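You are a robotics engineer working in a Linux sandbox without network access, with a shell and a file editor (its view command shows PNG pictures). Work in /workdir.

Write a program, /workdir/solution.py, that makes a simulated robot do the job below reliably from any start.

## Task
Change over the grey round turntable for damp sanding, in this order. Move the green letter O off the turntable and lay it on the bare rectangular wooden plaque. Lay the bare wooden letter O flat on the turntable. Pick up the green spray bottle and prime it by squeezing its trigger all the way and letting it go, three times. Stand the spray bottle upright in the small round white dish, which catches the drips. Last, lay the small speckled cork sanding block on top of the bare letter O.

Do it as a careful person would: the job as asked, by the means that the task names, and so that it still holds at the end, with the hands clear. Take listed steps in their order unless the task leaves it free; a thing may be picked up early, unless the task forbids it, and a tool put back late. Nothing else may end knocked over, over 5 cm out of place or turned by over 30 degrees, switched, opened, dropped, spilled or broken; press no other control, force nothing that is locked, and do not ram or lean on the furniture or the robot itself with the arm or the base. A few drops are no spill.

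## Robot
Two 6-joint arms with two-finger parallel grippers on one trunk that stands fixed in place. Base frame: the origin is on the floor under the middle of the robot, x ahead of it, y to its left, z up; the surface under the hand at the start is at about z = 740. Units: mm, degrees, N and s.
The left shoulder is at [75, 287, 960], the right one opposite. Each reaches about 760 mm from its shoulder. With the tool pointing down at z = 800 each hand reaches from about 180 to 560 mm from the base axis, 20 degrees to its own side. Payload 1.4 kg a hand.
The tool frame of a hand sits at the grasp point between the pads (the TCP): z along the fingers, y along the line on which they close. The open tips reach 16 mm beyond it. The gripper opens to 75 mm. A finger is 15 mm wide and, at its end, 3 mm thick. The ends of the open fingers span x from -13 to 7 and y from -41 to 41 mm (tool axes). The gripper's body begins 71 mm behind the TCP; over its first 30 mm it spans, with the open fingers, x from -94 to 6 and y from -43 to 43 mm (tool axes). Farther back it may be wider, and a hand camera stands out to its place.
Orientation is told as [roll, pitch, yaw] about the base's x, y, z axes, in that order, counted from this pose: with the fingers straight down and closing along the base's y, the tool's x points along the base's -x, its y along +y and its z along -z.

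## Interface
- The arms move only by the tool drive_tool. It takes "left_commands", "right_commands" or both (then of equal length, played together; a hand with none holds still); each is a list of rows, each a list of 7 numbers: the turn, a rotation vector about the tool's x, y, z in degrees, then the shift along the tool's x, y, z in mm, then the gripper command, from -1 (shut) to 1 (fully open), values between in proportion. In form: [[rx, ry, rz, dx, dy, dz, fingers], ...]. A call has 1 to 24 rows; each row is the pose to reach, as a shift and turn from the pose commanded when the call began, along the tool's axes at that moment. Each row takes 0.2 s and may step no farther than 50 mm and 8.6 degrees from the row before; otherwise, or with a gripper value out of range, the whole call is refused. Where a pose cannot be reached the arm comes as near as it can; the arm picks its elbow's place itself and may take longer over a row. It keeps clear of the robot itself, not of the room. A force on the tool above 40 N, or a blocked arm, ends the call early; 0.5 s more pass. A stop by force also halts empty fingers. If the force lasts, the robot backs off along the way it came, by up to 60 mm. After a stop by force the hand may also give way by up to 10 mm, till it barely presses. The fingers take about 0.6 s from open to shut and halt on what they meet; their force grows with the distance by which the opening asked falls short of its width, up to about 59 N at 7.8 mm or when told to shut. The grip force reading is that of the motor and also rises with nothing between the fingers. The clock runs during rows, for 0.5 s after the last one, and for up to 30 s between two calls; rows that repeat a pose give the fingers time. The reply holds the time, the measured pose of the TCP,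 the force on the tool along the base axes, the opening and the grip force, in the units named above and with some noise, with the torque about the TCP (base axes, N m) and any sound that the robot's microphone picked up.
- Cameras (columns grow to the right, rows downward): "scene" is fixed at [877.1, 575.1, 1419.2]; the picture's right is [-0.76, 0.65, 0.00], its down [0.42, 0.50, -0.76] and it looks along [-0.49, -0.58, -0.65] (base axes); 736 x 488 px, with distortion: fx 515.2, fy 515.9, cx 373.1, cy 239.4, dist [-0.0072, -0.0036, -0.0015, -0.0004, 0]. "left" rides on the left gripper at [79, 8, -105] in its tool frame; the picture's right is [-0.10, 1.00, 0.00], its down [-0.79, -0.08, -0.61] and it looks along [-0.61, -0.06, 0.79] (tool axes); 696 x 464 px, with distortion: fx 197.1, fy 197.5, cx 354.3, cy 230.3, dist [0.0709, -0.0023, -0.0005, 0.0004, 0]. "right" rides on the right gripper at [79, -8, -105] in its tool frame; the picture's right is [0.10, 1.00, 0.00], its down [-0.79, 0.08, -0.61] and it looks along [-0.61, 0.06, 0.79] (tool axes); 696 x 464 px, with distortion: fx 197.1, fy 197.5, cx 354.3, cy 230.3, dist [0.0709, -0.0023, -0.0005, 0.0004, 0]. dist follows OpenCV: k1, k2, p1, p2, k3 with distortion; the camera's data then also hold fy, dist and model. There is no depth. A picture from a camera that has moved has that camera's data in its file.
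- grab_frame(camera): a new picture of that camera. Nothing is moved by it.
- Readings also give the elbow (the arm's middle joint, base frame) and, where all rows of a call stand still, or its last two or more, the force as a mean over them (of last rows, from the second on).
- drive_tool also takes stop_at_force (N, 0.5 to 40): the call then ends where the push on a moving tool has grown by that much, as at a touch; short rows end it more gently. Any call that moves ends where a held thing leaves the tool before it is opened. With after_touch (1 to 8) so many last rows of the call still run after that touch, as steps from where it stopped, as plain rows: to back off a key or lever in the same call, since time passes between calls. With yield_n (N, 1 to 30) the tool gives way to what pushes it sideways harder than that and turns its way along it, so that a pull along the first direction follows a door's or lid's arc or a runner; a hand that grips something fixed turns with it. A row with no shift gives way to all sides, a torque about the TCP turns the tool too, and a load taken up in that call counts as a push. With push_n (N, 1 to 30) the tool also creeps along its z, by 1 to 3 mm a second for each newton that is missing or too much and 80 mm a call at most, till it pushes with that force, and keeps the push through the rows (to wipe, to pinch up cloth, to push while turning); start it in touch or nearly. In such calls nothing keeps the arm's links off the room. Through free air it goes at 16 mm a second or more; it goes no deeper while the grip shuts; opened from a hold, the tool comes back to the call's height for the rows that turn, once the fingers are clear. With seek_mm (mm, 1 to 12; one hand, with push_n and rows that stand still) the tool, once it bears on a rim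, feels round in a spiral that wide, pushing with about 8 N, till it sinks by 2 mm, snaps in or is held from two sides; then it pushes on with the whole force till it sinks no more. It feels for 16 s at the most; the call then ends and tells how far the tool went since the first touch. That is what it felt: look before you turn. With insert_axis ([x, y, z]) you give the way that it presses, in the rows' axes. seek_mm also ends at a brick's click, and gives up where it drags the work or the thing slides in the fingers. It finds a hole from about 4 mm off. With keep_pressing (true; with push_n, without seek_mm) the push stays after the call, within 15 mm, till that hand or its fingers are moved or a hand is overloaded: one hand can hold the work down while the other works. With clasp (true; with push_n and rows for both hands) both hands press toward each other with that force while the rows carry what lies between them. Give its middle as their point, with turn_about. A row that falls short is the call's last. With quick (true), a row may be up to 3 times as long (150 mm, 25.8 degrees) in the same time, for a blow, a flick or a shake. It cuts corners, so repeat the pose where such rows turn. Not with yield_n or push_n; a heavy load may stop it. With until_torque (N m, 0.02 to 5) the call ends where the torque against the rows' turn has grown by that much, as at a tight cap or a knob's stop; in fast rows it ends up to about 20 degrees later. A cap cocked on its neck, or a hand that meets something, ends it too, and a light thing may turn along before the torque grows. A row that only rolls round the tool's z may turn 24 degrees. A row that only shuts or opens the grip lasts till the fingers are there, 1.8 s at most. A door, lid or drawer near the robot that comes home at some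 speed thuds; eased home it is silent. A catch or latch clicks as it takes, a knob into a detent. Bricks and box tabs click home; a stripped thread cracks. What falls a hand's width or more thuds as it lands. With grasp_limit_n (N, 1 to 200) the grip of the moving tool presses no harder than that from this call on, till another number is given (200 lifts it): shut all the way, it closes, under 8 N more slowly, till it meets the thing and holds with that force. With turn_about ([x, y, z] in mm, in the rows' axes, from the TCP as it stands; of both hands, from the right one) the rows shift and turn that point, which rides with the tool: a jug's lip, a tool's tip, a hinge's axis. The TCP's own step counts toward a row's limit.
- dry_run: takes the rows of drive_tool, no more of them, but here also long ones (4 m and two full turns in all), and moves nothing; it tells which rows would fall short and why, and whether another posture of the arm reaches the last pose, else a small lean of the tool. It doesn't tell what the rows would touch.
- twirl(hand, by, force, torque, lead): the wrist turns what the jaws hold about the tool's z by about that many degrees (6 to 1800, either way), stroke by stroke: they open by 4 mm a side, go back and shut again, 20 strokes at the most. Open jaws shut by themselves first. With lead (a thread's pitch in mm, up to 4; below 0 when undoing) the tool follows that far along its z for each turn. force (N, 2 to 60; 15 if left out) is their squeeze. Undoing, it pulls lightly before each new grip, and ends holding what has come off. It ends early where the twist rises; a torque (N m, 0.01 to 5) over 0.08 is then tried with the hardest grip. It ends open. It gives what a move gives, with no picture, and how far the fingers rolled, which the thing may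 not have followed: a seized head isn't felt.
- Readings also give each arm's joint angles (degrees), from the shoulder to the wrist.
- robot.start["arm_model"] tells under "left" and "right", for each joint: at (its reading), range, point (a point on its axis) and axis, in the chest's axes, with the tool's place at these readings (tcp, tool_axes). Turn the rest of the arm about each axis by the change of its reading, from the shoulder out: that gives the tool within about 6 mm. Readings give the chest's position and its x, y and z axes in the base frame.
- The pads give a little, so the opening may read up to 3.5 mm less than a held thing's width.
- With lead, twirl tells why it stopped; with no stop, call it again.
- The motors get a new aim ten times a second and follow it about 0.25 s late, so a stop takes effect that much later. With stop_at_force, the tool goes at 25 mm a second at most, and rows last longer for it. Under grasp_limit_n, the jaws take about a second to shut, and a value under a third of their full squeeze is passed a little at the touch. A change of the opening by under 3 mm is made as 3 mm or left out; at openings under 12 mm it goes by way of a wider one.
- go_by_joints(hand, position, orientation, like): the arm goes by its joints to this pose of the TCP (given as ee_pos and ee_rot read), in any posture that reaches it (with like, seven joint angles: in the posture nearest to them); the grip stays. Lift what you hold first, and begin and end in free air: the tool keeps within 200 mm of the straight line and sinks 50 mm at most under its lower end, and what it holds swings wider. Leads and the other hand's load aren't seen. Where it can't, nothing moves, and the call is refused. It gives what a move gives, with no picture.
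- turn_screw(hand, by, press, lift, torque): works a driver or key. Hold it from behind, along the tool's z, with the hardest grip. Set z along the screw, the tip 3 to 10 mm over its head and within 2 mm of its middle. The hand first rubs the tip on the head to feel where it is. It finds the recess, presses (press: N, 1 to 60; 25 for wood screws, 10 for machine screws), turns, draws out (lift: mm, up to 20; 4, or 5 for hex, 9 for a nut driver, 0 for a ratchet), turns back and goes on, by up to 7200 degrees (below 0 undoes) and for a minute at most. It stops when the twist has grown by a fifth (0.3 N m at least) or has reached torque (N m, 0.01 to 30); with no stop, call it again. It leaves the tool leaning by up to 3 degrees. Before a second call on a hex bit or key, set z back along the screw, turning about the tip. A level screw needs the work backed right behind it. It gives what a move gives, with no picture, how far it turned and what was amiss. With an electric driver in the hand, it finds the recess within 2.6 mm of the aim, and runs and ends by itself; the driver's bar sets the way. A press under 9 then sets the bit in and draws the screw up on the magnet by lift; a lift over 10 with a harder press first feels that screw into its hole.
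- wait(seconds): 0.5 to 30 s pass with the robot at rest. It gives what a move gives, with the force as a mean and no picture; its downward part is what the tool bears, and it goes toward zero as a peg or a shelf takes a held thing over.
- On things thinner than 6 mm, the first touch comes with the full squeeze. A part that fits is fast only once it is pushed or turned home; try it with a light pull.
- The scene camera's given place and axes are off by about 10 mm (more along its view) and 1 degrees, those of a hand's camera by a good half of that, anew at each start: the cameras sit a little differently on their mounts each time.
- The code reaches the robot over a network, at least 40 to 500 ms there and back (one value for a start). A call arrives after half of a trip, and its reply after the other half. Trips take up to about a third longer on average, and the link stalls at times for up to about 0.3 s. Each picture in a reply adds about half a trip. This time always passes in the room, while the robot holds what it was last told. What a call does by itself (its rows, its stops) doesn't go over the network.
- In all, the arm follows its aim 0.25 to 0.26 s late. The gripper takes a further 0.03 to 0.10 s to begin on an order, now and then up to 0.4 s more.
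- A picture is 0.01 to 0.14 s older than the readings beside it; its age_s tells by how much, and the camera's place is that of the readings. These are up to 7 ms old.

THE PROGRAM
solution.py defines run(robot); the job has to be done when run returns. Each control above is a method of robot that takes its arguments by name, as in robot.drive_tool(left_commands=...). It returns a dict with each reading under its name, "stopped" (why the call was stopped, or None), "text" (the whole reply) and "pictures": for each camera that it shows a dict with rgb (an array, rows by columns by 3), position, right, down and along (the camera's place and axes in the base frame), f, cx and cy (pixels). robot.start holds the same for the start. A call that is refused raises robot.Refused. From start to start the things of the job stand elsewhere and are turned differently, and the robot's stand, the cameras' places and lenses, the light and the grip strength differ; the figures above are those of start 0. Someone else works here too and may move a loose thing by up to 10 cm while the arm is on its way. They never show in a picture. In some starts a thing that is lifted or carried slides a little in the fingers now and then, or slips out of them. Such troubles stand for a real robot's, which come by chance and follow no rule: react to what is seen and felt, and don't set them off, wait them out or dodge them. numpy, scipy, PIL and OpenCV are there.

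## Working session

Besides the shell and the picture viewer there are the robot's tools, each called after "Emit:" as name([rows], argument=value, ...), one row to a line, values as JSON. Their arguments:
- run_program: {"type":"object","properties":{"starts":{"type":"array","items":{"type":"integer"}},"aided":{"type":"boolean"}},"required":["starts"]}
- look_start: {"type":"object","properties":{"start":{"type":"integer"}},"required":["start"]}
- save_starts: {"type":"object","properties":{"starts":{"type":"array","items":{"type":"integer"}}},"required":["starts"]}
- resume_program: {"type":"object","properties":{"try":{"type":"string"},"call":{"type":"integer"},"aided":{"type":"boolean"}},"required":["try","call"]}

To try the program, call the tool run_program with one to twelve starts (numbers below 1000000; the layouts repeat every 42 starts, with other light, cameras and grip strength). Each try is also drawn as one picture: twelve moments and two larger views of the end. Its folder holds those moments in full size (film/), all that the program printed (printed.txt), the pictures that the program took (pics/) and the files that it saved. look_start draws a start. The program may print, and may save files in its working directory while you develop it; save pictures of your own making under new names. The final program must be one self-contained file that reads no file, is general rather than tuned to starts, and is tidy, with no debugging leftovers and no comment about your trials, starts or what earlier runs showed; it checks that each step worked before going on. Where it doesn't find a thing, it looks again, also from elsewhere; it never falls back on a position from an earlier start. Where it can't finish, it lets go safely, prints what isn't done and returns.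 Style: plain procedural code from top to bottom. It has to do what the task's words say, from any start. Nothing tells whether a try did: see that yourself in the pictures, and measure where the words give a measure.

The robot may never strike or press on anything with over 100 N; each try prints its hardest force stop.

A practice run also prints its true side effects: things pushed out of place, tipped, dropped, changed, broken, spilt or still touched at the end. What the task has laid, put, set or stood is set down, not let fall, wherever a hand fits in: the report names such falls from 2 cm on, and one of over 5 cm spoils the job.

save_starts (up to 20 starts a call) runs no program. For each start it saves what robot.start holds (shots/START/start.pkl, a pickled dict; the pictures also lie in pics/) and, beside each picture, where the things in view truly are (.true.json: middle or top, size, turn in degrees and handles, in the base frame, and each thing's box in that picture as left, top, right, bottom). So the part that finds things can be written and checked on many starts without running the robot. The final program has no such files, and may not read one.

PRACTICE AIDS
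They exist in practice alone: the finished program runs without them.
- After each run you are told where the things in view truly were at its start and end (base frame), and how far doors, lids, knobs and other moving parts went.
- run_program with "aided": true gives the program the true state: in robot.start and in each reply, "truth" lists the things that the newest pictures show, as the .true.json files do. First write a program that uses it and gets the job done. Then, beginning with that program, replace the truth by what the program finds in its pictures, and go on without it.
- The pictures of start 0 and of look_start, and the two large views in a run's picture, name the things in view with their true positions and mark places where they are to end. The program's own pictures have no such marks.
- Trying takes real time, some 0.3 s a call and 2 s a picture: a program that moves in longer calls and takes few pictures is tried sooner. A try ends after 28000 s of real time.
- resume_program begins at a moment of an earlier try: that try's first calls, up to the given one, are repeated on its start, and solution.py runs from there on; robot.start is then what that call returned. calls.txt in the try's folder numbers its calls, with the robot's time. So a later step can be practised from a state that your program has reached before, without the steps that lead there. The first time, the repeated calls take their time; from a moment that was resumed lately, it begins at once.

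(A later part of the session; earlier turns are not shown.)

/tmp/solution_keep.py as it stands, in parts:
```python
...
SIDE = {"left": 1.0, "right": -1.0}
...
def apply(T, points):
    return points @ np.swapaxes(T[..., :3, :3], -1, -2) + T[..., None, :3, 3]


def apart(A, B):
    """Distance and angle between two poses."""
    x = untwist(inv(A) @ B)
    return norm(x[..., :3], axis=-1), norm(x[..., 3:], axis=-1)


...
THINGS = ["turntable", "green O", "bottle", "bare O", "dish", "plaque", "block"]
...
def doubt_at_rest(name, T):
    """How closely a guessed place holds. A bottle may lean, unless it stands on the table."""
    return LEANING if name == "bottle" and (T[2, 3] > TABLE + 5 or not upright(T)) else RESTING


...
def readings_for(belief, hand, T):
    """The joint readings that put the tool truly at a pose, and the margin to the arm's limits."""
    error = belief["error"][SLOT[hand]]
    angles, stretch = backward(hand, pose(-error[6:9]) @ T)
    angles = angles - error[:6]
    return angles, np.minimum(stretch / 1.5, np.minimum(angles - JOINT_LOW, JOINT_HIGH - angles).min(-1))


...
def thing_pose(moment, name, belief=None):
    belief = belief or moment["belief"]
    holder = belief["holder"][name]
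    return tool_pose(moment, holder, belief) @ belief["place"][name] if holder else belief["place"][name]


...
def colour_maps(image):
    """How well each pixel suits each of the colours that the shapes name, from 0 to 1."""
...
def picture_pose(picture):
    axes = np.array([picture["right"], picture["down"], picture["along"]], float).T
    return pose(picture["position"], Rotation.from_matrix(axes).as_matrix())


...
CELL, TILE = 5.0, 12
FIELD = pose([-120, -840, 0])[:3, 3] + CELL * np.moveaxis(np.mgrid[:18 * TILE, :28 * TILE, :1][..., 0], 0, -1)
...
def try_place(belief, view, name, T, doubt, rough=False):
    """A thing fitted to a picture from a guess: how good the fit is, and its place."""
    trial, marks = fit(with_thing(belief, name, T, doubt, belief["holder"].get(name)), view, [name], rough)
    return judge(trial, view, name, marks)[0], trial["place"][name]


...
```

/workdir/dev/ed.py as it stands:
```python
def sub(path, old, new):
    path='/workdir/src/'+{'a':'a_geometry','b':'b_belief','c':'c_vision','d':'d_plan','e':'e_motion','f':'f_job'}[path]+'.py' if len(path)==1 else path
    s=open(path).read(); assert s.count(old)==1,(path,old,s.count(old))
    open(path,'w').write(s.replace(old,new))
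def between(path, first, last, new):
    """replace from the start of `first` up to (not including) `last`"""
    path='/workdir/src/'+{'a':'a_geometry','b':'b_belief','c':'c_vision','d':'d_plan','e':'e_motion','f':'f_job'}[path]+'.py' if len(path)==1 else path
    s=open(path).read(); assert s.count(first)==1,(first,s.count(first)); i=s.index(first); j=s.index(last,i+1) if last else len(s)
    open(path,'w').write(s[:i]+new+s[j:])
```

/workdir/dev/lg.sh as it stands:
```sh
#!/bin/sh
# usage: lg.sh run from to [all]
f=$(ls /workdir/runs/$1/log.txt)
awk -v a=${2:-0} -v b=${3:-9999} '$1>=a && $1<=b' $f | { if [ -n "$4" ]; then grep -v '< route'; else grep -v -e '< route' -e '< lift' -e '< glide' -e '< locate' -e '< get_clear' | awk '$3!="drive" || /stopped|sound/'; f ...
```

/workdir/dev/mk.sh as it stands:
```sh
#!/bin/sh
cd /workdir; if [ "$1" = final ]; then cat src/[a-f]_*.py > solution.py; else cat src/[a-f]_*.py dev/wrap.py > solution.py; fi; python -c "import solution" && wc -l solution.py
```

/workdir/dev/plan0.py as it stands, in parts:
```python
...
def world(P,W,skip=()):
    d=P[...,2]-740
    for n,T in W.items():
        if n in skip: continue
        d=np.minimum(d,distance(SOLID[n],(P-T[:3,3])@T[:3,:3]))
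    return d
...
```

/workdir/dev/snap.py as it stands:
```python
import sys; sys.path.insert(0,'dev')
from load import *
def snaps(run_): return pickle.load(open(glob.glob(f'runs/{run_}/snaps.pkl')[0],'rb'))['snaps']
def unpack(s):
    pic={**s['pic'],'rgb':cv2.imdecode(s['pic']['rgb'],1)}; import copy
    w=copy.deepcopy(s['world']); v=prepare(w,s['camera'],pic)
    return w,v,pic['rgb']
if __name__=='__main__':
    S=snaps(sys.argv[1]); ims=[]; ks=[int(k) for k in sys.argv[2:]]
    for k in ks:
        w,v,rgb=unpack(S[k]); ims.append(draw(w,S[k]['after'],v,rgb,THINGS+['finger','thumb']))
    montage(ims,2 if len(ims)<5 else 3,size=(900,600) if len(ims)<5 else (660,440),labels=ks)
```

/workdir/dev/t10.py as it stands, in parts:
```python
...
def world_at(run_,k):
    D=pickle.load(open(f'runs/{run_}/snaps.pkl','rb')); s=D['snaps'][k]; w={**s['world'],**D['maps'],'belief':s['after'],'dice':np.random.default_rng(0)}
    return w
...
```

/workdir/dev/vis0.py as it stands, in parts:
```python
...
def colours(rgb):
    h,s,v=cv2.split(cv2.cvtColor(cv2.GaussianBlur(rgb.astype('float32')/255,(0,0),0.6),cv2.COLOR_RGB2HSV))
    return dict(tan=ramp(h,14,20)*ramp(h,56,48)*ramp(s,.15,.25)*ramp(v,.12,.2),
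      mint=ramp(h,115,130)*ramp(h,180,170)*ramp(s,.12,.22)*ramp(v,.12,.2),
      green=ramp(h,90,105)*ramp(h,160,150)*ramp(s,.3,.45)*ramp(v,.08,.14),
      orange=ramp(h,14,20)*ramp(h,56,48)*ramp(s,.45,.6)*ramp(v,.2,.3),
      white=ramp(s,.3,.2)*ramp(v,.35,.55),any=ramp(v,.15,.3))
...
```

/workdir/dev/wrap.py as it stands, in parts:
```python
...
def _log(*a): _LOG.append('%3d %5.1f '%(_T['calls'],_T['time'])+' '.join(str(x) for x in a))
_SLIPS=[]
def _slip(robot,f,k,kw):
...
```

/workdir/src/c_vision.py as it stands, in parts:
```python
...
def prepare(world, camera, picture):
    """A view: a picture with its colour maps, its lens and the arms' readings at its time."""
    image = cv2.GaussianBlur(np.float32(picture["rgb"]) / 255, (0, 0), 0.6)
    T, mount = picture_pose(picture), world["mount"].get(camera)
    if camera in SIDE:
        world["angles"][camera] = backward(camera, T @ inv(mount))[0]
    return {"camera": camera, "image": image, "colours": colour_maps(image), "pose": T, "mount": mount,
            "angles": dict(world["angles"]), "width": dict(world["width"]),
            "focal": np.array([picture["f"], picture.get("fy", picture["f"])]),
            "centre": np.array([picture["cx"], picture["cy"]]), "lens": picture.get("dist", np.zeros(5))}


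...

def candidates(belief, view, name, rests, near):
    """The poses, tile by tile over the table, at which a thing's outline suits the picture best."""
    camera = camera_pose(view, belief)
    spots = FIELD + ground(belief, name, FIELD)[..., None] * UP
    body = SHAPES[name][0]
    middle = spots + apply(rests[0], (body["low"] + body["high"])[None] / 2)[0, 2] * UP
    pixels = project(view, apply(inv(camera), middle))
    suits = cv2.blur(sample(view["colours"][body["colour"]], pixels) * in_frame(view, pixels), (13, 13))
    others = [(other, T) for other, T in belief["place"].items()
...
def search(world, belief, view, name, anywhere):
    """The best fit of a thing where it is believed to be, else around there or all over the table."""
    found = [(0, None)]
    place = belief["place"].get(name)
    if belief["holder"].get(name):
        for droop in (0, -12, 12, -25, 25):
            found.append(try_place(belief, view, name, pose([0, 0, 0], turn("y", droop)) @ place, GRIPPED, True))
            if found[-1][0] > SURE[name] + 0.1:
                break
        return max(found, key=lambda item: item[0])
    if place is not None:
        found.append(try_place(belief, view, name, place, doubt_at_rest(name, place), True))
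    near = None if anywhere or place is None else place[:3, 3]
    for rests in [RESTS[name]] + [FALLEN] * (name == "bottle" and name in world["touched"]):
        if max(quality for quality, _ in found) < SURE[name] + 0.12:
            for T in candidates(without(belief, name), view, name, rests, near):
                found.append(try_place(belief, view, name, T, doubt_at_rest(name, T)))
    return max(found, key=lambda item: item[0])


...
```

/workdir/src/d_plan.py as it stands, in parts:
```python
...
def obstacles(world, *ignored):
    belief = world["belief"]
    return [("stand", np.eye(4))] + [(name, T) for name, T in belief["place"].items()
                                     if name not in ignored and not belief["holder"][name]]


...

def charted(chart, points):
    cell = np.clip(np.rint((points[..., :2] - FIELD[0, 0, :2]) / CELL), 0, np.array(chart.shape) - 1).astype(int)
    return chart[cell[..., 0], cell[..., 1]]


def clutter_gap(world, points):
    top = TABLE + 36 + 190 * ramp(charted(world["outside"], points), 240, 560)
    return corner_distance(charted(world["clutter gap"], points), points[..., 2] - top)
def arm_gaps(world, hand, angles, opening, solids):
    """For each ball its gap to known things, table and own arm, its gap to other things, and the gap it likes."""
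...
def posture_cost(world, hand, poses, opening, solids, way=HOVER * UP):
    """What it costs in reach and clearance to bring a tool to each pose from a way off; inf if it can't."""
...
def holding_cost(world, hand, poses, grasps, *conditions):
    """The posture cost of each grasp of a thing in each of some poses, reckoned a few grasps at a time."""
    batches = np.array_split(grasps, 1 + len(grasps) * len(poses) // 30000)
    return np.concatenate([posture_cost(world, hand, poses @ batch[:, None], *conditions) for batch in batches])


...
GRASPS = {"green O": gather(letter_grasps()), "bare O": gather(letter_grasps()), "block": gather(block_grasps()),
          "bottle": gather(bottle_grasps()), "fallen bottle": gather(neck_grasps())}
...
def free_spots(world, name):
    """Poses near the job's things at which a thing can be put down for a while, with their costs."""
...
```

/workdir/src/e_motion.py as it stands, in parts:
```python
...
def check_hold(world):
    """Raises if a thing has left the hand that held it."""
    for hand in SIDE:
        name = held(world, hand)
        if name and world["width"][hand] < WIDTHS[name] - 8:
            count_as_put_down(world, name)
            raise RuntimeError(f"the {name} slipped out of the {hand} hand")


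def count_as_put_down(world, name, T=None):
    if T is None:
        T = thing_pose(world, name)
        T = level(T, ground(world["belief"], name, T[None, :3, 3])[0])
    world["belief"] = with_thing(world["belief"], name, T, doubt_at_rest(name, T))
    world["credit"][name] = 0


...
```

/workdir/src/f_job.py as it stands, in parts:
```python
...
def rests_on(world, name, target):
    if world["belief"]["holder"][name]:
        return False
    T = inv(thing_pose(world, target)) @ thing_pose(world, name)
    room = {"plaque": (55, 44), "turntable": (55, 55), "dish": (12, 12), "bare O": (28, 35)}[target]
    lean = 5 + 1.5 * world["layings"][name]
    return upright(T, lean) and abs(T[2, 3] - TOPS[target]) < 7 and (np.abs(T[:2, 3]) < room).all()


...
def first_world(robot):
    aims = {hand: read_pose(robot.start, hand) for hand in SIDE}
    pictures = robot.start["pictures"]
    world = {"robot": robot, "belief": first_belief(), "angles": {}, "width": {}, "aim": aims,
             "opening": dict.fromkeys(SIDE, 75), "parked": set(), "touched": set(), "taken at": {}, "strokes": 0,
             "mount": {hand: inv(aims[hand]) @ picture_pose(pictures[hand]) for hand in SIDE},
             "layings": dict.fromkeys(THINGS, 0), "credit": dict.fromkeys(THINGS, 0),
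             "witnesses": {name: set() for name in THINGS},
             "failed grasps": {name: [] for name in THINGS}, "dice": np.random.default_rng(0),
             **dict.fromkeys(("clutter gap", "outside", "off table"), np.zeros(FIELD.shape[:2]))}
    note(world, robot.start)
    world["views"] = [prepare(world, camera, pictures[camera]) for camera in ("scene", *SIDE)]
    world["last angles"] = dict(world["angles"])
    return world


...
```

View /tmp/a.png

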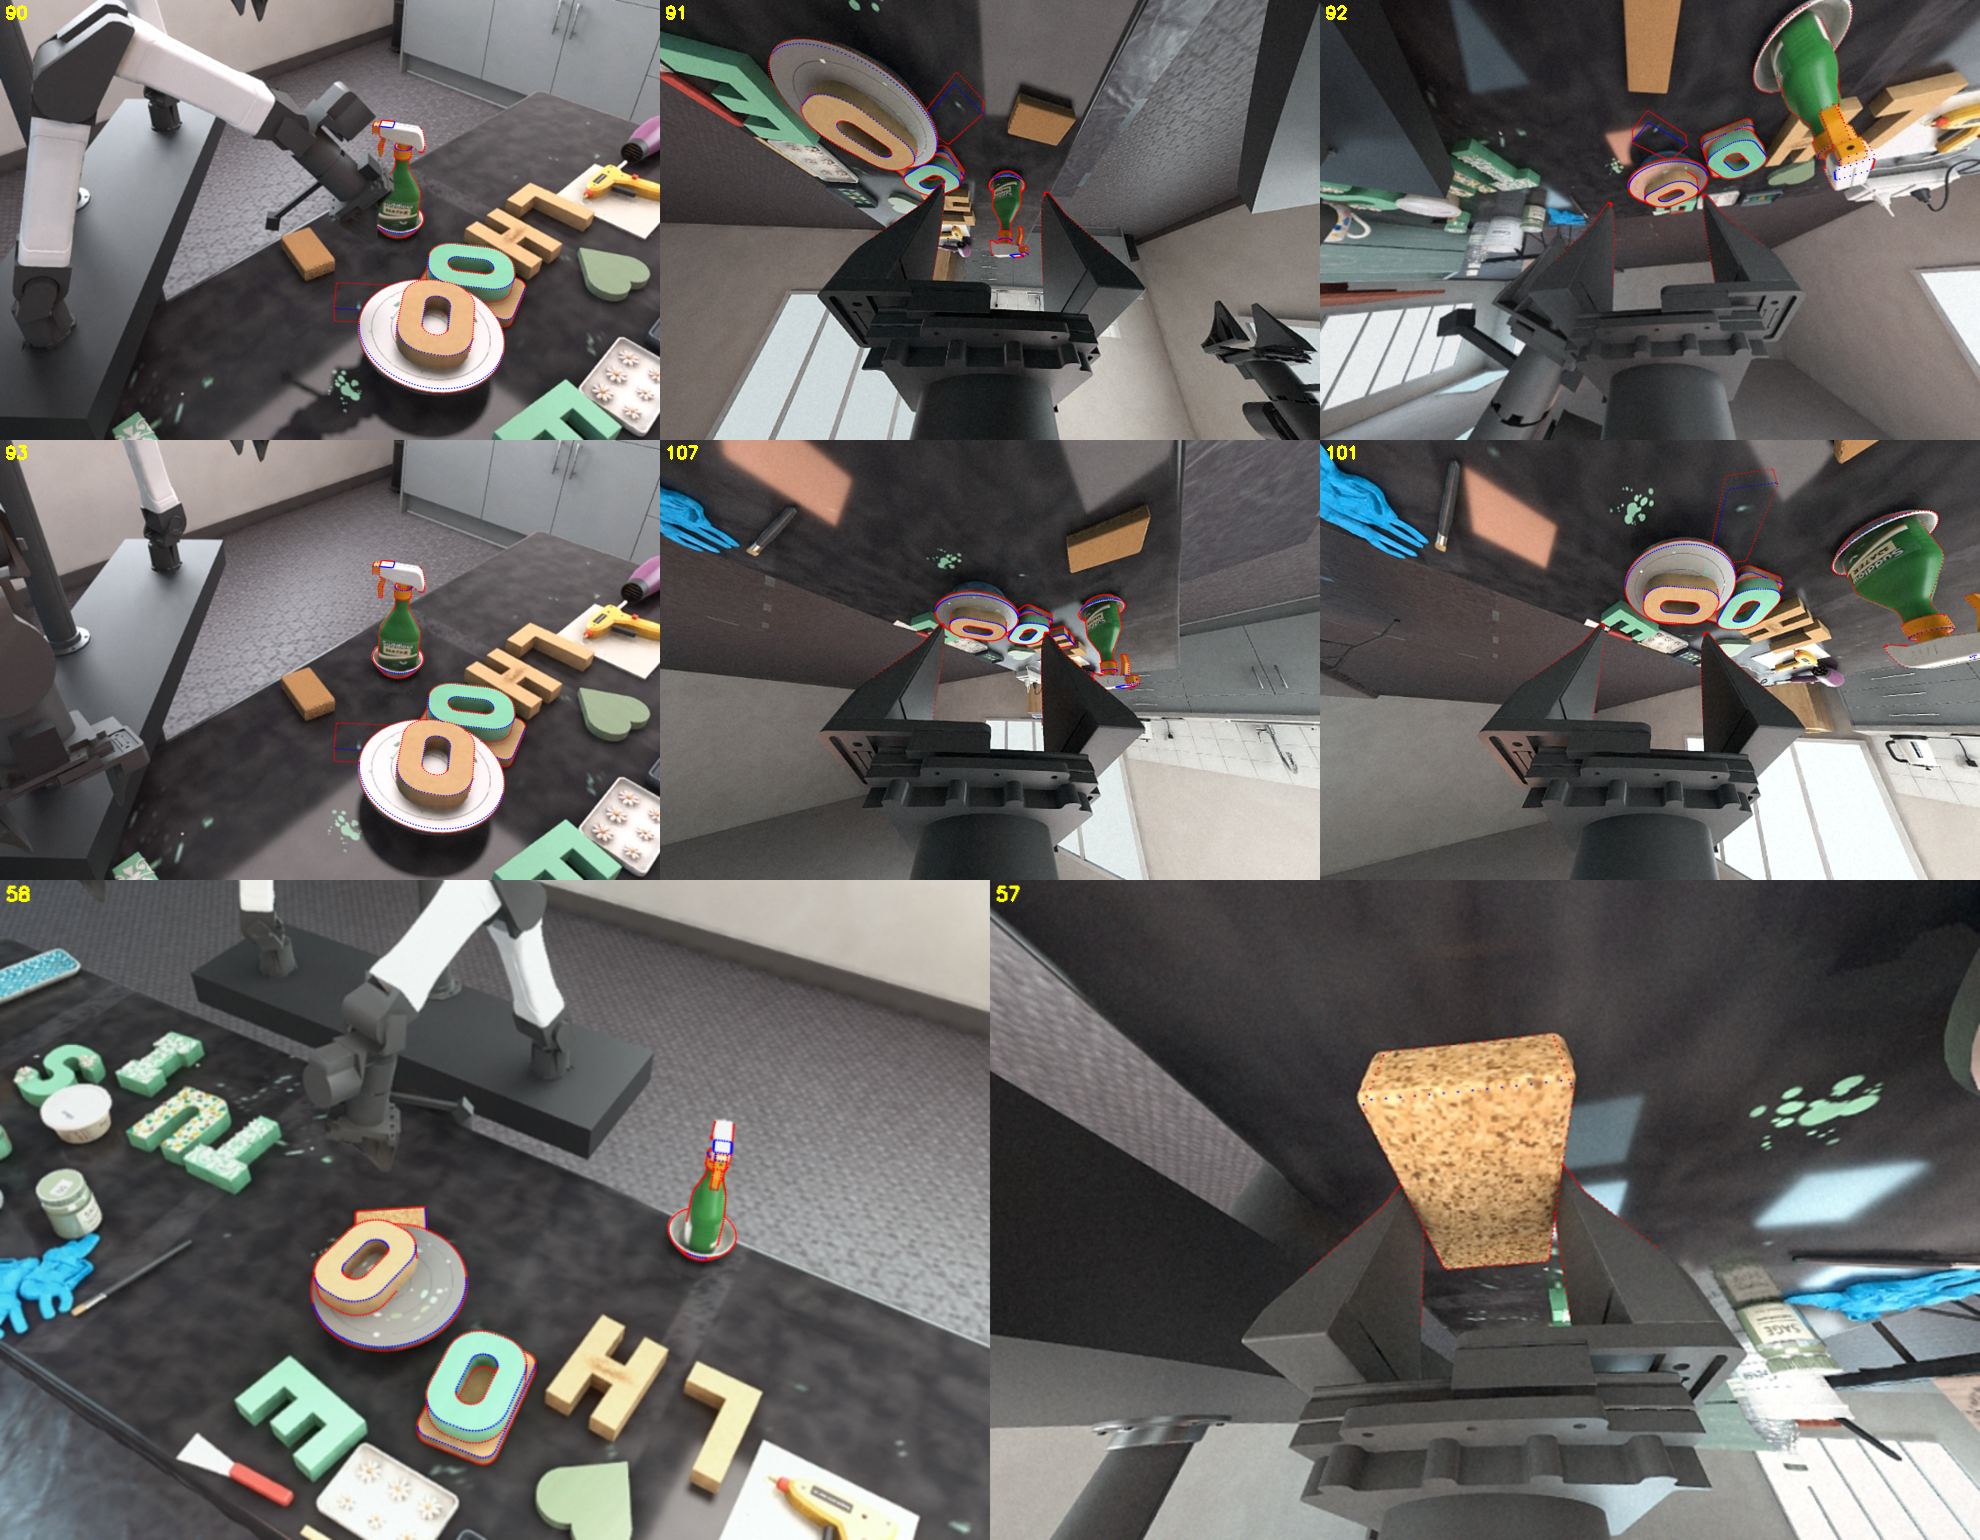

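```bash
cd /workdir; python - <<'E'
import sys; sys.path.insert(0,'dev')
from ed import *
sub('e','''            count_as_put_down(world, name)
            raise''','''            count_as_put_down(world, name)
            world["dropped"].add(name)
            world["layings"][name] = 0
            raise''')
sub('f','''    if world["belief"]["holder"][name]:
        return False
''','''    """Whether a thing has been laid on its target, not let fall there, and lies well."""
    if world["belief"]["holder"][name] or not world["layings"][name]:
        return False
''')
sub('f','''"touched": set(), "taken at": {}, "strokes": 0,''','''"touched": set(), "dropped": set(),
             "taken at": {}, "strokes": 0,''')
sub('c','''    T, mount = picture_pose(picture), world["mount"].get(camera)
''','''    colours = colour_maps(image)
    if "block" in world["dropped"]:  # it may have come down with its smooth side up
        colours["cork"] = colours["tan"]
    T, mount = picture_pose(picture), world["mount"].get(camera)
''')
sub('c','"colours": colour_maps(image), "pose"','"colours": colours, "pose"')
sub('c','''                found.append(try_place(belief, view, name, T, doubt_at_rest(name, T)))
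''','''                quality, T = try_place(belief, view, name, T, doubt_at_rest(name, T))
                found.append((quality - 0.12 * (charted(world["clutter gap"], T[:3, 3]) < 0), T))
''')
sub('d','''def charted(chart, points):
    cell = np.clip(np.rint((points[..., :2] - FIELD[0, 0, :2]) / CELL), 0, np.array(chart.shape) - 1).astype(int)
    return chart[cell[..., 0], cell[..., 1]]


''','')
sub('c','''def candidates(belief''','''def charted(chart, points):
    """What a map of the field says at some points."""
    cell = np.clip(np.rint((points[..., :2] - FIELD[0, 0, :2]) / CELL), 0, np.array(chart.shape) - 1).astype(int)
    return chart[cell[..., 0], cell[..., 1]]


def candidates(belief''')
E
dev/mk.sh; cat > /tmp/q.py <<'E'
import sys,os; sys.path.insert(0,'dev')
from snap import *
for run_ in sys.argv[1:]:
    if not os.path.exists(run_+'/snaps.pkl'): continue
    S=pickle.load(open(run_+'/snaps.pkl','rb'))['snaps']; out=[]; last={}
    for k,s in enumerate(S):
        for n in THINGS:
            h=s['after']['holder'].get(n)
            if not h: last.pop(n,None); continue
            a,b=s['world']['belief']['place'][n],s['after']['place'][n]
            tcp=inv(a)[:3,3]; d=norm(apply(b,tcp[None])[0]); ang=apart(a,b)[1]
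            if d>3.5 or ang>5: out.append('#%d%s%s %.0f/%.0f'%(k,n[:3],'' if n in last else '*',d,ang))
            last[n]=1
    if out: print(os.path.basename(run_),*out)
E
python /tmp/q.py runs/01[78]_* runs/02[157]_*
```

```text
1893 solution.py
017_start0 #19gre* 1/10 #57bot* 6/3 #71blo* 11/8
017_start14 #21bot 5/2 #41gre 4/5 #56bar 5/3
017_start19 #65bot* 5/2 #66bot 4/1 #70bot 0/6 #84blo* 6/0
017_start34 #51bot 5/1 #59bot 4/0 #68blo* 4/1
017_start4 #55bot* 4/1 #66bot 6/2 #72blo* 6/1
018_start10 #29gre* 4/1 #47bot* 8/4
018_start12 #66bot* 7/2
018_start13 #83blo* 5/1
018_start14 #20bot* 4/2 #39gre 5/1 #56bot 4/0 #72blo* 9/0
018_start15 #48bot 4/1 #49bot 5/1 #55bot 5/1 #64blo* 7/1
018_start16 #72blo* 5/2
018_start37 #20bot* 7/1 #28gre* 3/12 #64blo* 7/2 #65blo 5/3
018_start41 #41bot* 6/1
021_start10 #21bot* 10/3 #47bot* 8/3 #66blo 4/1
021_start24 #58blo 4/1
021_start29 #45gre* 5/1 #64bot* 4/1 #82blo* 6/1 #84blo 4/1
021_start31 #20bot* 11/3 #23bot 5/0 #36gre* 4/1 #56bot* 8/3
021_start5 #69bot 4/1 #80blo* 5/1
021_start7 #52bot 4/0 #61blo* 6/1
021_start8 #38bot* 5/1
021_start9 #45bot* 5/2 #62blo* 5/0
025_start11 #49bot 7/2
025_start17 #61bot 8/1 #77blo* 5/1 #79blo 4/1
025_start18 #62blo* 4/2
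025_start20 #37bot* 7/2 #62blo* 5/0
025_start21 #47bot 5/0
025_start22 #37bot* 4/1
025_start23 #70blo* 5/0
025_start25 #19gre* 4/2 #64blo* 4/1
025_start26 #38bot 5/0 #42bot 9/1 #54blo* 9/2
025_start27 #54blo* 4/1
025_start30 #55blo* 4/0
025_start6 #34bar 5/4 #41bot* 18/6 #42bot 4/2 #60blo 3/8
027_start32 #50gre* 2/6 #90blo* 17/1
027_start33 #19gre* 17/1 #27bar* 4/2 #58blo* 4/1
027_start35 #19gre* 9/1
027_start38 #62bar* 16/2
027_start39 #39bot* 6/2 #56blo* 12/0
027_start40 #40bot* 6/1
```

```bash
cd /workdir; sed -i "s/^_SLIPS=\[\]/_SLIPS=['bottle']/" solution.py; grep -n "^_SLIPS" solution.py
```

```text
1804:_SLIPS=['bottle']
```

Emit:
run_program(starts=[41,36,22,8,30], aided=true)

```text
start 41: the program ran to its end; ended at 429 s after 186 calls; force stops 0; side effects: mister tipped; mister was dropped, not set down; picture: runs/028_start41/film.png
truly, at the start (base frame, mm): ring letter middle [559.0, 292.0, 813.0], turned 161.0 degrees; bare plaque middle [591.0, 490.0, 749.0], turned 0.0 degrees; bare oh letter middle [365.0, 95.0, 755.0], turned -163.0 degrees; banding wheel top top [540.0, 310.0, 798.0], turned -90.0 degrees; water mister middle [207.0, 432.0, 852.0], turned -81.0 degrees; small spray bottle trigger middle [202.0, 463.0, 920.0], turned to -0.0 degrees (shut 0.0, open 20.0); mixing dish middle [341.0, 519.0, 754.0], turned 4.0 degrees; sanding block middle [311.0, 300.0, 755.0], turned 154.0 degrees; mosaic letter middle [418.0, -227.0, 755.0], turned -90.0 degrees; tub lid middle [504.0, -389.0, 789.0], turned -144.0 degrees; stencilled serif letter middle [313.0, -393.0, 755.0], turned -90.0 degrees; filler tub middle [504.0, -389.0, 765.0], turned -144.0 degrees; stencilled tee letter middle [415.0, -101.0, 755.0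], turned -90.0 degrees; daisy letter middle [438.0, -526.0, 758.0], turned -90.0 degrees; jar lid middle [667.0, -216.0, 819.0], turned -155.0 degrees; jar lid middle [628.0, -467.0, 805.0], turned -97.0 degrees
truly, at the end (base frame, mm): ring letter middle [593.0, 492.0, 773.0], turned 90.0 degrees; bare plaque middle [591.0, 490.0, 749.0], turned 0.0 degrees; bare oh letter middle [538.0, 314.0, 813.0], turned -162.0 degrees; banding wheel top top [540.0, 311.0, 798.0], turned -91.0 degrees; water mister middle [529.0, 160.0, 763.0], turned 77.0 degrees; small spray bottle trigger middle [587.0, 114.0, 758.0], turned to -0.0 degrees (shut 0.0, open 20.0); mixing dish middle [341.0, 519.0, 754.0], turned 4.0 degrees; sanding block middle [311.0, 300.0, 755.0], turned 154.0 degrees; stencilled serif letter middle [313.0, -393.0, 755.0], turned -90.0 degrees; daisy letter middle [438.0, -526.0, 758.0], turned -90.0 degrees; tub lid middle [504.0, -389.0, 789.0], turned -144.0 degrees; bare aitch letter middle [490.0, 635.0, 755.0], turned -93.0 degrees; filler tub middle [504.0, -389.0, 765.0], turned -144.0 degrees; flowered mug middle [511.0, -695.0, 791.0], turned -154.0 degrees; mosaic letter middle [418.0, -227.0, 755.0], turned -90.0 degrees; banding wheel head middle [540.0, 311.0, 792.0], turned to -1.5 degrees (shut 0.0, open 360.0)
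truly, parts that move: small spray bottle trigger turns from 0 (shut) to 20 (open) degrees: -0 at the start, -0 to -0 on the way, -0 at the end; banding wheel head turns from 0 (shut) to 360 (open) degrees: 0 at the start, -1.8 to 0.9 on the way, -1.5 at the end
Trouble: the bottle slipped out of the left hand
Trouble: no grasp of the bottle will do
Trouble: no grasp of the bottle will do
Trouble: no grasp of the bottle will do
Trouble: no grasp of the bottle will do
Trouble: no grasp of the bottle will do
Trouble: no grasp of the bottle will do
Not done: prime the bottle; stand the bottle in the dish; lay the block on the bare O; check that all of it holds

start 36: the program ran to its end; ended at 487 s after 247 calls; force stops 0; side effects: none; picture: runs/028_start36/film.png
truly, at the start (base frame, mm): ring letter middle [299.0, -587.0, 813.0], turned -38.0 degrees; bare plaque middle [510.0, -560.0, 749.0], turned -90.0 degrees; bare oh letter middle [98.0, -514.0, 755.0], turned 173.0 degrees; banding wheel top top [310.0, -590.0, 798.0], turned 180.0 degrees; water mister middle [390.0, -383.0, 852.0], turned 128.0 degrees; small spray bottle trigger middle [409.0, -407.0, 920.0], turned to -0.0 degrees (shut 0.0, open 20.0); mixing dish middle [603.0, -374.0, 754.0], turned -4.0 degrees; sanding block middle [268.0, -229.0, 755.0], turned -153.0 degrees; banding wheel head middle [310.0, -590.0, 792.0], turned to -0.0 degrees (shut 0.0, open 360.0); banding wheel middle [310.0, -590.0, 762.0], turned -180.0 degrees; bare aitch letter middle [635.0, -540.0, 755.0], turned 177.0 degrees
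truly, at the end (base frame, mm): ring letter middle [509.0, -558.0, 773.0], turned 0.0 degrees; bare plaque middle [510.0, -560.0, 749.0], turned -90.0 degrees; bare oh letter middle [312.0, -589.0, 813.0], turned 151.0 degrees; banding wheel top top [310.0, -590.0, 798.0], turned 176.0 degrees; water mister middle [607.0, -372.0, 862.0], turned 166.0 degrees; small spray bottle trigger middle [633.0, -377.0, 931.0], turned to -0.0 degrees (shut 0.0, open 20.0); mixing dish middle [602.0, -374.0, 754.0], turned -4.0 degrees; sanding block middle [312.0, -592.0, 844.0], turned -131.0 degrees; banding wheel head middle [310.0, -590.0, 792.0], turned to -3.6 degrees (shut 0.0, open 360.0); banding wheel middle [310.0, -590.0, 762.0], turned 180.0 degrees; plain mint letter middle [320.0, -805.0, 755.0], turned -100.0 degrees
truly, parts that move: small spray bottle trigger turns from 0 (shut) to 20 (open) degrees: -0 at the start, -0 to 20 on the way, -0 at the end; banding wheel head turns from 0 (shut) to 360 (open) degrees: -0 at the start, -3.6 to 0.1 on the way, -3.6 at the end
Trouble: the bare O is not where it was
Trouble: the right arm the held thing left the tool
The turntable is changed over.

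start 22: the program ran to its end; ended at 511 s after 260 calls; force stops 0; side effects: none; picture: runs/028_start22/film.png
truly, at the start (base frame, mm): ring letter middle [618.0, -157.0, 813.0], turned 34.0 degrees; bare plaque middle [663.0, 13.0, 749.0], turned 126.0 degrees; bare oh letter middle [368.0, -181.0, 755.0], turned 58.0 degrees; banding wheel top top [601.0, -163.0, 798.0], turned -135.0 degrees; water mister middle [381.0, 55.0, 852.0], turned 125.0 degrees; small spray bottle trigger middle [399.0, 30.0, 920.0], turned to -0.0 degrees (shut 0.0, open 20.0); mixing dish middle [595.0, 211.0, 754.0], turned -124.0 degrees; sanding block middle [481.0, -33.0, 755.0], turned 132.0 degrees; stencilled tee letter middle [222.0, -365.0, 755.0], turned -135.0 degrees; banding wheel head middle [601.0, -163.0, 792.0], turned to 0.0 degrees (shut 0.0, open 360.0); banding wheel middle [601.0, -163.0, 762.0], turned -135.0 degrees; mosaic letter middle [135.0, -457.0, 755.0], turned -135.0 degrees
truly, at the end (base frame, mm): ring letter middle [664.0, 22.0, 773.0], turned 72.0 degrees; bare plaque middle [664.0, 13.0, 749.0], turned 126.0 degrees; bare oh letter middle [602.0, -164.0, 813.0], turned 83.0 degrees; water mister middle [606.0, 211.0, 862.0], turned 180.0 degrees; small spray bottle trigger middle [637.0, 211.0, 929.0], turned to -0.0 degrees (shut 0.0, open 20.0); mixing dish middle [597.0, 210.0, 754.0], turned -124.0 degrees; sanding block middle [601.0, -162.0, 844.0], turned 172.0 degrees; jar lid middle [319.0, -624.0, 819.0], turned 160.0 degrees; sage paint jar middle [319.0, -624.0, 782.0], turned 160.0 degrees; mosaic letter middle [135.0, -457.0, 755.0], turned -135.0 degrees; stencilled tee letter middle [222.0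, -365.0, 755.0], turned -135.0 degrees; tub lid middle [81.0, -632.0, 789.0], turned 171.0 degrees; filler tub middle [81.0, -632.0, 765.0], turned 171.0 degrees; black paintbrush middle [262.0, -789.0, 829.0], turned -174.0 degrees; grey paintbrush middle [457.0, -532.0, 746.0], turned -57.0 degrees; jar lid middle [113.0, -775.0, 805.0], turned -142.0 degrees
truly, parts that move: small spray bottle trigger turns from 0 (shut) to 20 (open) degrees: -0 at the start, -0 to 20 on the way, -0 at the end; banding wheel head turns from 0 (shut) to 360 (open) degrees: 0 at the start, 0 to 1.2 on the way, 1.2 at the end
Trouble: the bottle slipped out of the left hand
The turntable is changed over.

start 8: the program ran to its end; ended at 819 s after 405 calls; force stops 0; side effects: mister tipped; mister on the floor; mister was dropped, not set down; picture: runs/028_start8/film.png
truly, at the start (base frame, mm): ring letter middle [666.0, -17.0, 813.0], turned 93.0 degrees; bare plaque middle [627.0, 164.0, 749.0], turned 172.0 degrees; bare oh letter middle [422.0, -186.0, 755.0], turned -10.0 degrees; banding wheel top top [640.0, 10.0, 798.0], turned -90.0 degrees; water mister middle [277.0, 10.0, 852.0], turned 52.0 degrees; small spray bottle trigger middle [258.0, -14.0, 920.0], turned to -0.0 degrees (shut 0.0, open 20.0); mixing dish middle [411.0, 385.0, 754.0], turned -104.0 degrees; sanding block middle [412.0, 95.0, 755.0], turned 21.0 degrees; bare aitch letter middle [590.0, 335.0, 755.0], turned -93.0 degrees; banding wheel head middle [640.0, 10.0, 792.0], turned to 0.0 degrees (shut 0.0, open 360.0)
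truly, at the end (base frame, mm): ring letter middle [636.0, 180.0, 773.0], turned 87.0 degrees; bare plaque middle [630.0, 163.0, 749.0], turned 172.0 degrees; bare oh letter middle [639.0, 14.0, 813.0], turned -42.0 degrees; banding wheel top top [640.0, 10.0, 798.0], turned -93.0 degrees; mixing dish middle [411.0, 385.0, 754.0], turned -104.0 degrees; sanding block middle [423.0, 83.0, 755.0], turned 35.0 degrees; stencilled serif letter middle [413.0, -693.0, 755.0], turned -90.0 degrees; mosaic letter middle [518.0, -527.0, 755.0], turned -90.0 degrees; stencilled tee letter middle [515.0, -401.0, 755.0], turned -90.0 degrees
truly, parts that move: small spray bottle trigger turns from 0 (shut) to 20 (open) degrees: -0 at the start, -0 to -0 on the way, -0 at the end; banding wheel head turns from 0 (shut) to 360 (open) degrees: 0 at the start, -3.1 to 0 on the way, -3.1 at the end
Trouble: the bottle slipped out of the left hand
Trouble: lost sight of the bottle
Trouble: lost sight of the bottle
Trouble: lost sight of the bottle
Trouble: lost sight of the bottle
Trouble: lost sight of the bottle
Trouble: lost sight of the bottle
Not done: prime the bottle; stand the bottle in the dish; lay the block on the bare O; check that all of it holds

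start 30: the program ran to its end; ended at 916 s after 399 calls; force stops 0; side effects: mister tipped; mister on the floor; mister was dropped, not set down; picture: runs/028_start30/film.png
truly, at the start (base frame, mm): ring letter middle [586.0, -165.0, 813.0], turned 145.0 degrees; bare plaque middle [721.0, 0.0, 749.0], turned -45.0 degrees; bare oh letter middle [315.0, -172.0, 755.0], turned -57.0 degrees; banding wheel top top [601.0, -163.0, 798.0], turned -135.0 degrees; water mister middle [513.0, 114.0, 852.0], turned -60.0 degrees; small spray bottle trigger middle [498.0, 140.0, 920.0], turned to -0.0 degrees (shut 0.0, open 20.0); mixing dish middle [572.0, 251.0, 754.0], turned 154.0 degrees; sanding block middle [443.0, -79.0, 755.0], turned 155.0 degrees; jar lid middle [319.0, -624.0, 819.0], turned 160.0 degrees; stencilled tee letter middle [222.0, -365.0, 755.0], turned -135.0 degrees; mosaic letter middle [135.0, -457.0, 755.0], turned -135.0 degrees; sage paint jar middle [319.0, -624.0, 782.0], turned 160.0 degrees; tub lid middle [81.0, -632.0, 789.0], turned 171.0 degrees; grey paintbrush middle [457.0, -532.0, 746.0], turned -57.0 degrees; filler tub middle [81.0, -632.0, 765.0], turned 171.0 degrees; crumpled glove middle [423.0, -648.0, 746.0]
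truly, at the end (base frame, mm): ring letter middle [708.0, 5.0, 773.0], turned 110.0 degrees; bare plaque middle [723.0, 0.0, 749.0], turned -45.0 degrees; bare oh letter middle [601.0, -163.0, 813.0], turned -66.0 degrees; banding wheel top top [601.0, -163.0, 798.0], turned -135.0 degrees; water mister middle [632.0, 585.0, 22.0], turned -45.0 degrees; mixing dish middle [572.0, 251.0, 754.0], turned 154.0 degrees; sanding block middle [443.0, -79.0, 755.0], turned 155.0 degrees; jar lid middle [319.0, -624.0, 819.0], turned 160.0 degrees; sage paint jar middle [319.0, -624.0, 782.0], turned 160.0 degrees; mosaic letter middle [135.0, -457.0, 755.0], turned -135.0 degrees; stencilled tee letter middle [222.0, -365.0, 755.0], turned -135.0 degrees; tub lid middle [81.0, -632.0, 789.0], turned 171.0 degrees; filler tub middle [81.0, -632.0, 765.0], turned 171.0 degrees; black paintbrush middle [263.0, -789.0, 829.0], turned -174.0 degrees; grey paintbrush middle [457.0, -532.0, 746.0], turned -57.0 degrees; jar lid middle [114.0, -775.0, 805.0], turned -142.0 degrees
truly, parts that move: small spray bottle trigger turns from 0 (shut) to 20 (open) degrees: -0 at the start, -0 to -0 on the way, -0 at the end; banding wheel head turns from 0 (shut) to 360 (open) degrees: -0 at the start, -0 to 0.6 on the way, 0.1 at the end
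Trouble: the bottle slipped out of the left hand
Trouble: lost sight of the bottle
Trouble: lost sight of the bottle
Going on from the last command: it found no way there; nothing moved
Trouble: lost sight of the bottle
Trouble: lost sight of the bottle
Trouble: lost sight of the bottle
Trouble: lost sight of the bottle
Not done: prime the bottle; stand the bottle in the dish; lay the block on the bare O; check that all of it holds
```

```bash
cd /workdir; for r in 028_start41 028_start8 028_start30; do n=$(grep "FORCED DROP" runs/$r/log.txt | awk '{print $1}'); W=150 dev/lg.sh $r $((n-8)) $((n+4)) all | grep -v -e '< glide' -e '!! [st]'| tail -9; echo; done; python - <<'E'
import cv2,numpy as np,glob
ims=[]
for r in ('028_start41','028_start8','028_start30'):
    fs=sorted(glob.glob(f'runs/{r}/pics/*scene.png')); ims.append(cv2.imread(fs[-1]))
cv2.imwrite('/tmp/a.png',np.hstack([cv2.resize(i,(660,440)) for i in ims]))
E
```

```text
171 392.3 < get_clear []
173 393.8 look#66 scene dis bot | tur gre bot bar dis pla blo | JUMP [bot] (-3,1,-0) bot(3,-2,2 t95/96)
173 393.8 < locate [dish, bottle]
173 393.8 < plan [bottle] cost inf None False spot False
173 393.8 < get_clear []
175 400.3 look#67 scene dis bot | tur gre bot bar dis pla blo | (-3,1,-0) bot(3,-2,2 t95/96)
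175 400.3 < locate [dish, bottle]
175 400.3 < plan [bottle] cost inf None False spot False
175 400.3 < get_clear []

123 217.1 drive l 9 [274.4 9.2 1003. ] w 23.8 f 55.3 [-2. 2.4 -6.8] 
123 217.1 < lift [left]
125 218.2 look#38 scene bot | tur gre bot bar dis pla blo | (1,0,1) bot(-0,-1,3 t1/1)
125 218.2 < pick [left, bottle]
129 219.8 !! FORCED DROP bottle travel 12 24
129 225.3 drive l 24 [357.1 97.4 1033.9] w 0.0 f 43.0 [-1.2 0.2 -1.9] the held thing left the tool 
129 225.3 < get_clear []
131 226.4 look#39 scene dis bot? | tur gre bar dis pla blo | JUMP [blo] (1,0,1) blo(-2,0,-2) bot(331,-186,802 t76/0)
133 233.8 drive r 24 [348.9 -153.9 1034.4] w 56.1 f 0.0 [0.6 -1.2 0.6] 

120 228.3 < lift [left]
122 229.4 look#37 scene bot | tur gre bot bar dis pla blo | (1,2,-0) bot(1,1,4 t1/1)
122 229.4 < pick [left, bottle]
126 230.9 !! FORCED DROP bottle travel 2 8
126 234.4 drive l 8 [527.3 114.4 1028.6] w 0.0 f 45.4 [4.1 -1.6 0.9] the held thing left the tool 
126 234.4 < get_clear []
128 235.5 look#38 scene dis bot? | tur gre bar dis pla blo | (1,2,-0) bot(-86,-479,831 t95/0)
130 243.2 drive l 21 [372.4 53.9 1031.6] w 0.0 f 44.9 [1.7 -0.2 -0.7] 
130 243.2 < travel [left] [378.6 58. 1032.9] h7 t41 miss [-1.7 1.4 -0. ]
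```

View /tmp/a.png

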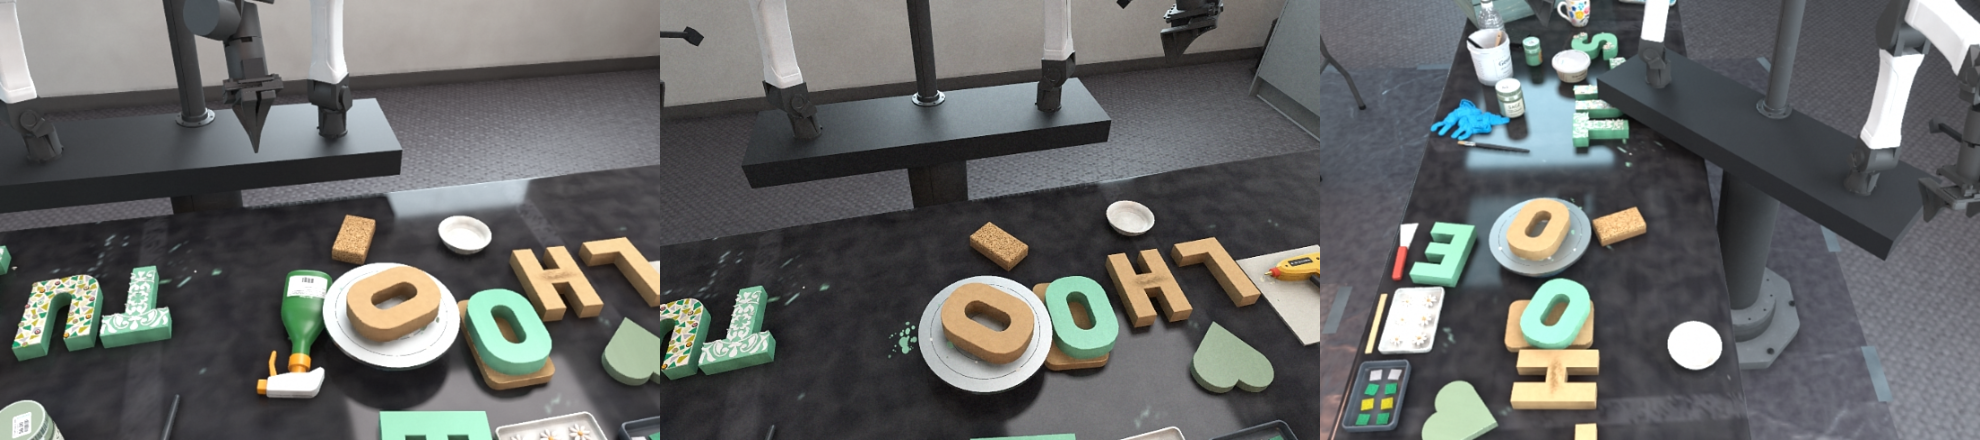

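```bash
cd /workdir; cat > /tmp/q.py <<'E'
import sys; sys.path.insert(0,'dev')
from t10 import *
w=world_at('028_start41',66); w.setdefault('dropped',set())
now=thing_pose(w,'bottle'); print(now); solids=obstacles(w,'bottle'); first=GRASPS['fallen bottle'][0]
spots,sc=free_spots(w,'bottle'); print(len(spots))
for h in SIDE:
    for op in (70,48):
        c=posture_cost(w,h,now@first,op,solids); print(h,op,c)
    for g,T in zip(first,now@first):
        if T[2,2]>0: continue
        q,m=readings_for(w['belief'],h,T); kn=arm_gaps(w,h,q,48,solids)[0]
        hc=holding_cost(w,h,spots,g[None],48,solids)[0]
        print('  ',T[:3,3].round(0),T[:3,2].round(2),'m %.0f gap %.0f ball %d'%(m,kn.min(),kn.argmin()),'stand: n %d min %.1f'%(np.isfinite(hc).sum(),hc.min()), 'tool z up',(g[2,2]).round(2),'x up',g[2,0].round(2))
E
python /tmp/q.py
```

```text
[[  0.2   0.1   1.  422.4]
 [  1.    0.   -0.2 193.3]
 [ -0.1   1.   -0.1 775.8]
 [  0.    0.    0.    1. ]]
1160
left 70 [inf inf inf inf inf inf inf inf inf inf inf inf inf inf inf inf]
left 48 [inf inf inf inf inf inf inf inf inf inf inf inf inf inf inf inf]
   [597. 152. 767.] [ 0.5 -0.2 -0.8] m -56 gap -21 ball 11 stand: n 0 min inf tool z up 0.62 x up 0.79
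   [579. 157. 767.] [ 0.3 -0.1 -0.9] m -57 gap -15 ball 17 stand: n 0 min inf tool z up 0.39 x up 0.92
   [575. 158. 768.] [ 0.  -0.1 -1. ] m -58 gap -2 ball 21 stand: n 0 min inf tool z up 0.14 x up 0.99
   [572. 158. 769.] [-0.2 -0.  -1. ] m -59 gap 0 ball 21 stand: n 50 min 1.1 tool z up -0.12 x up 0.99
   [536. 166. 765.] [-0.5  0.  -0.9] m -64 gap -17 ball 12 stand: n 383 min 0.0 tool z up -0.37 x up -0.93
   [554. 162. 766.] [-0.2 -0.  -1. ] m -40 gap -14 ball 16 stand: n 240 min 0.0 tool z up -0.12 x up -0.99
   [558. 162. 768.] [ 0.  -0.1 -1. ] m -3 gap 0 ball 14 stand: n 16 min 0.4 tool z up 0.14 x up -0.99
   [561. 161. 769.] [ 0.3 -0.1 -0.9] m 37 gap 0 ball 14 stand: n 0 min inf tool z up 0.39 x up -0.92
right 70 [inf inf inf inf inf inf inf inf inf inf inf inf inf inf inf inf]
right 48 [inf inf inf inf inf inf inf inf inf inf inf inf inf inf inf inf]
   [597. 152. 767.] [ 0.5 -0.2 -0.8] m -63 gap 13 ball 29 stand: n 0 min inf tool z up 0.62 x up 0.79
   [579. 157. 767.] [ 0.3 -0.1 -0.9] m -76 gap 7 ball 27 stand: n 0 min inf tool z up 0.39 x up 0.92
   [575. 158. 768.] [ 0.  -0.1 -1. ] m -97 gap 1 ball 27 stand: n 0 min inf tool z up 0.14 x up 0.99
   [572. 158. 769.] [-0.2 -0.  -1. ] m -119 gap -2 ball 27 stand: n 9 min 12.5 tool z up -0.12 x up 0.99
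   [536. 166. 765.] [-0.5  0.  -0.9] m -160 gap 10 ball 28 stand: n 219 min 0.0 tool z up -0.37 x up -0.93
   [554. 162. 766.] [-0.2 -0.  -1. ] m -145 gap 1 ball 28 stand: n 250 min 0.0 tool z up -0.12 x up -0.99
   [558. 162. 768.] [ 0.  -0.1 -1. ] m -123 gap -2 ball 28 stand: n 120 min 0.4 tool z up 0.14 x up -0.99
   [561. 161. 769.] [ 0.3 -0.1 -0.9] m -100 gap -0 ball 28 stand: n 0 min inf tool z up 0.39 x up -0.92
```

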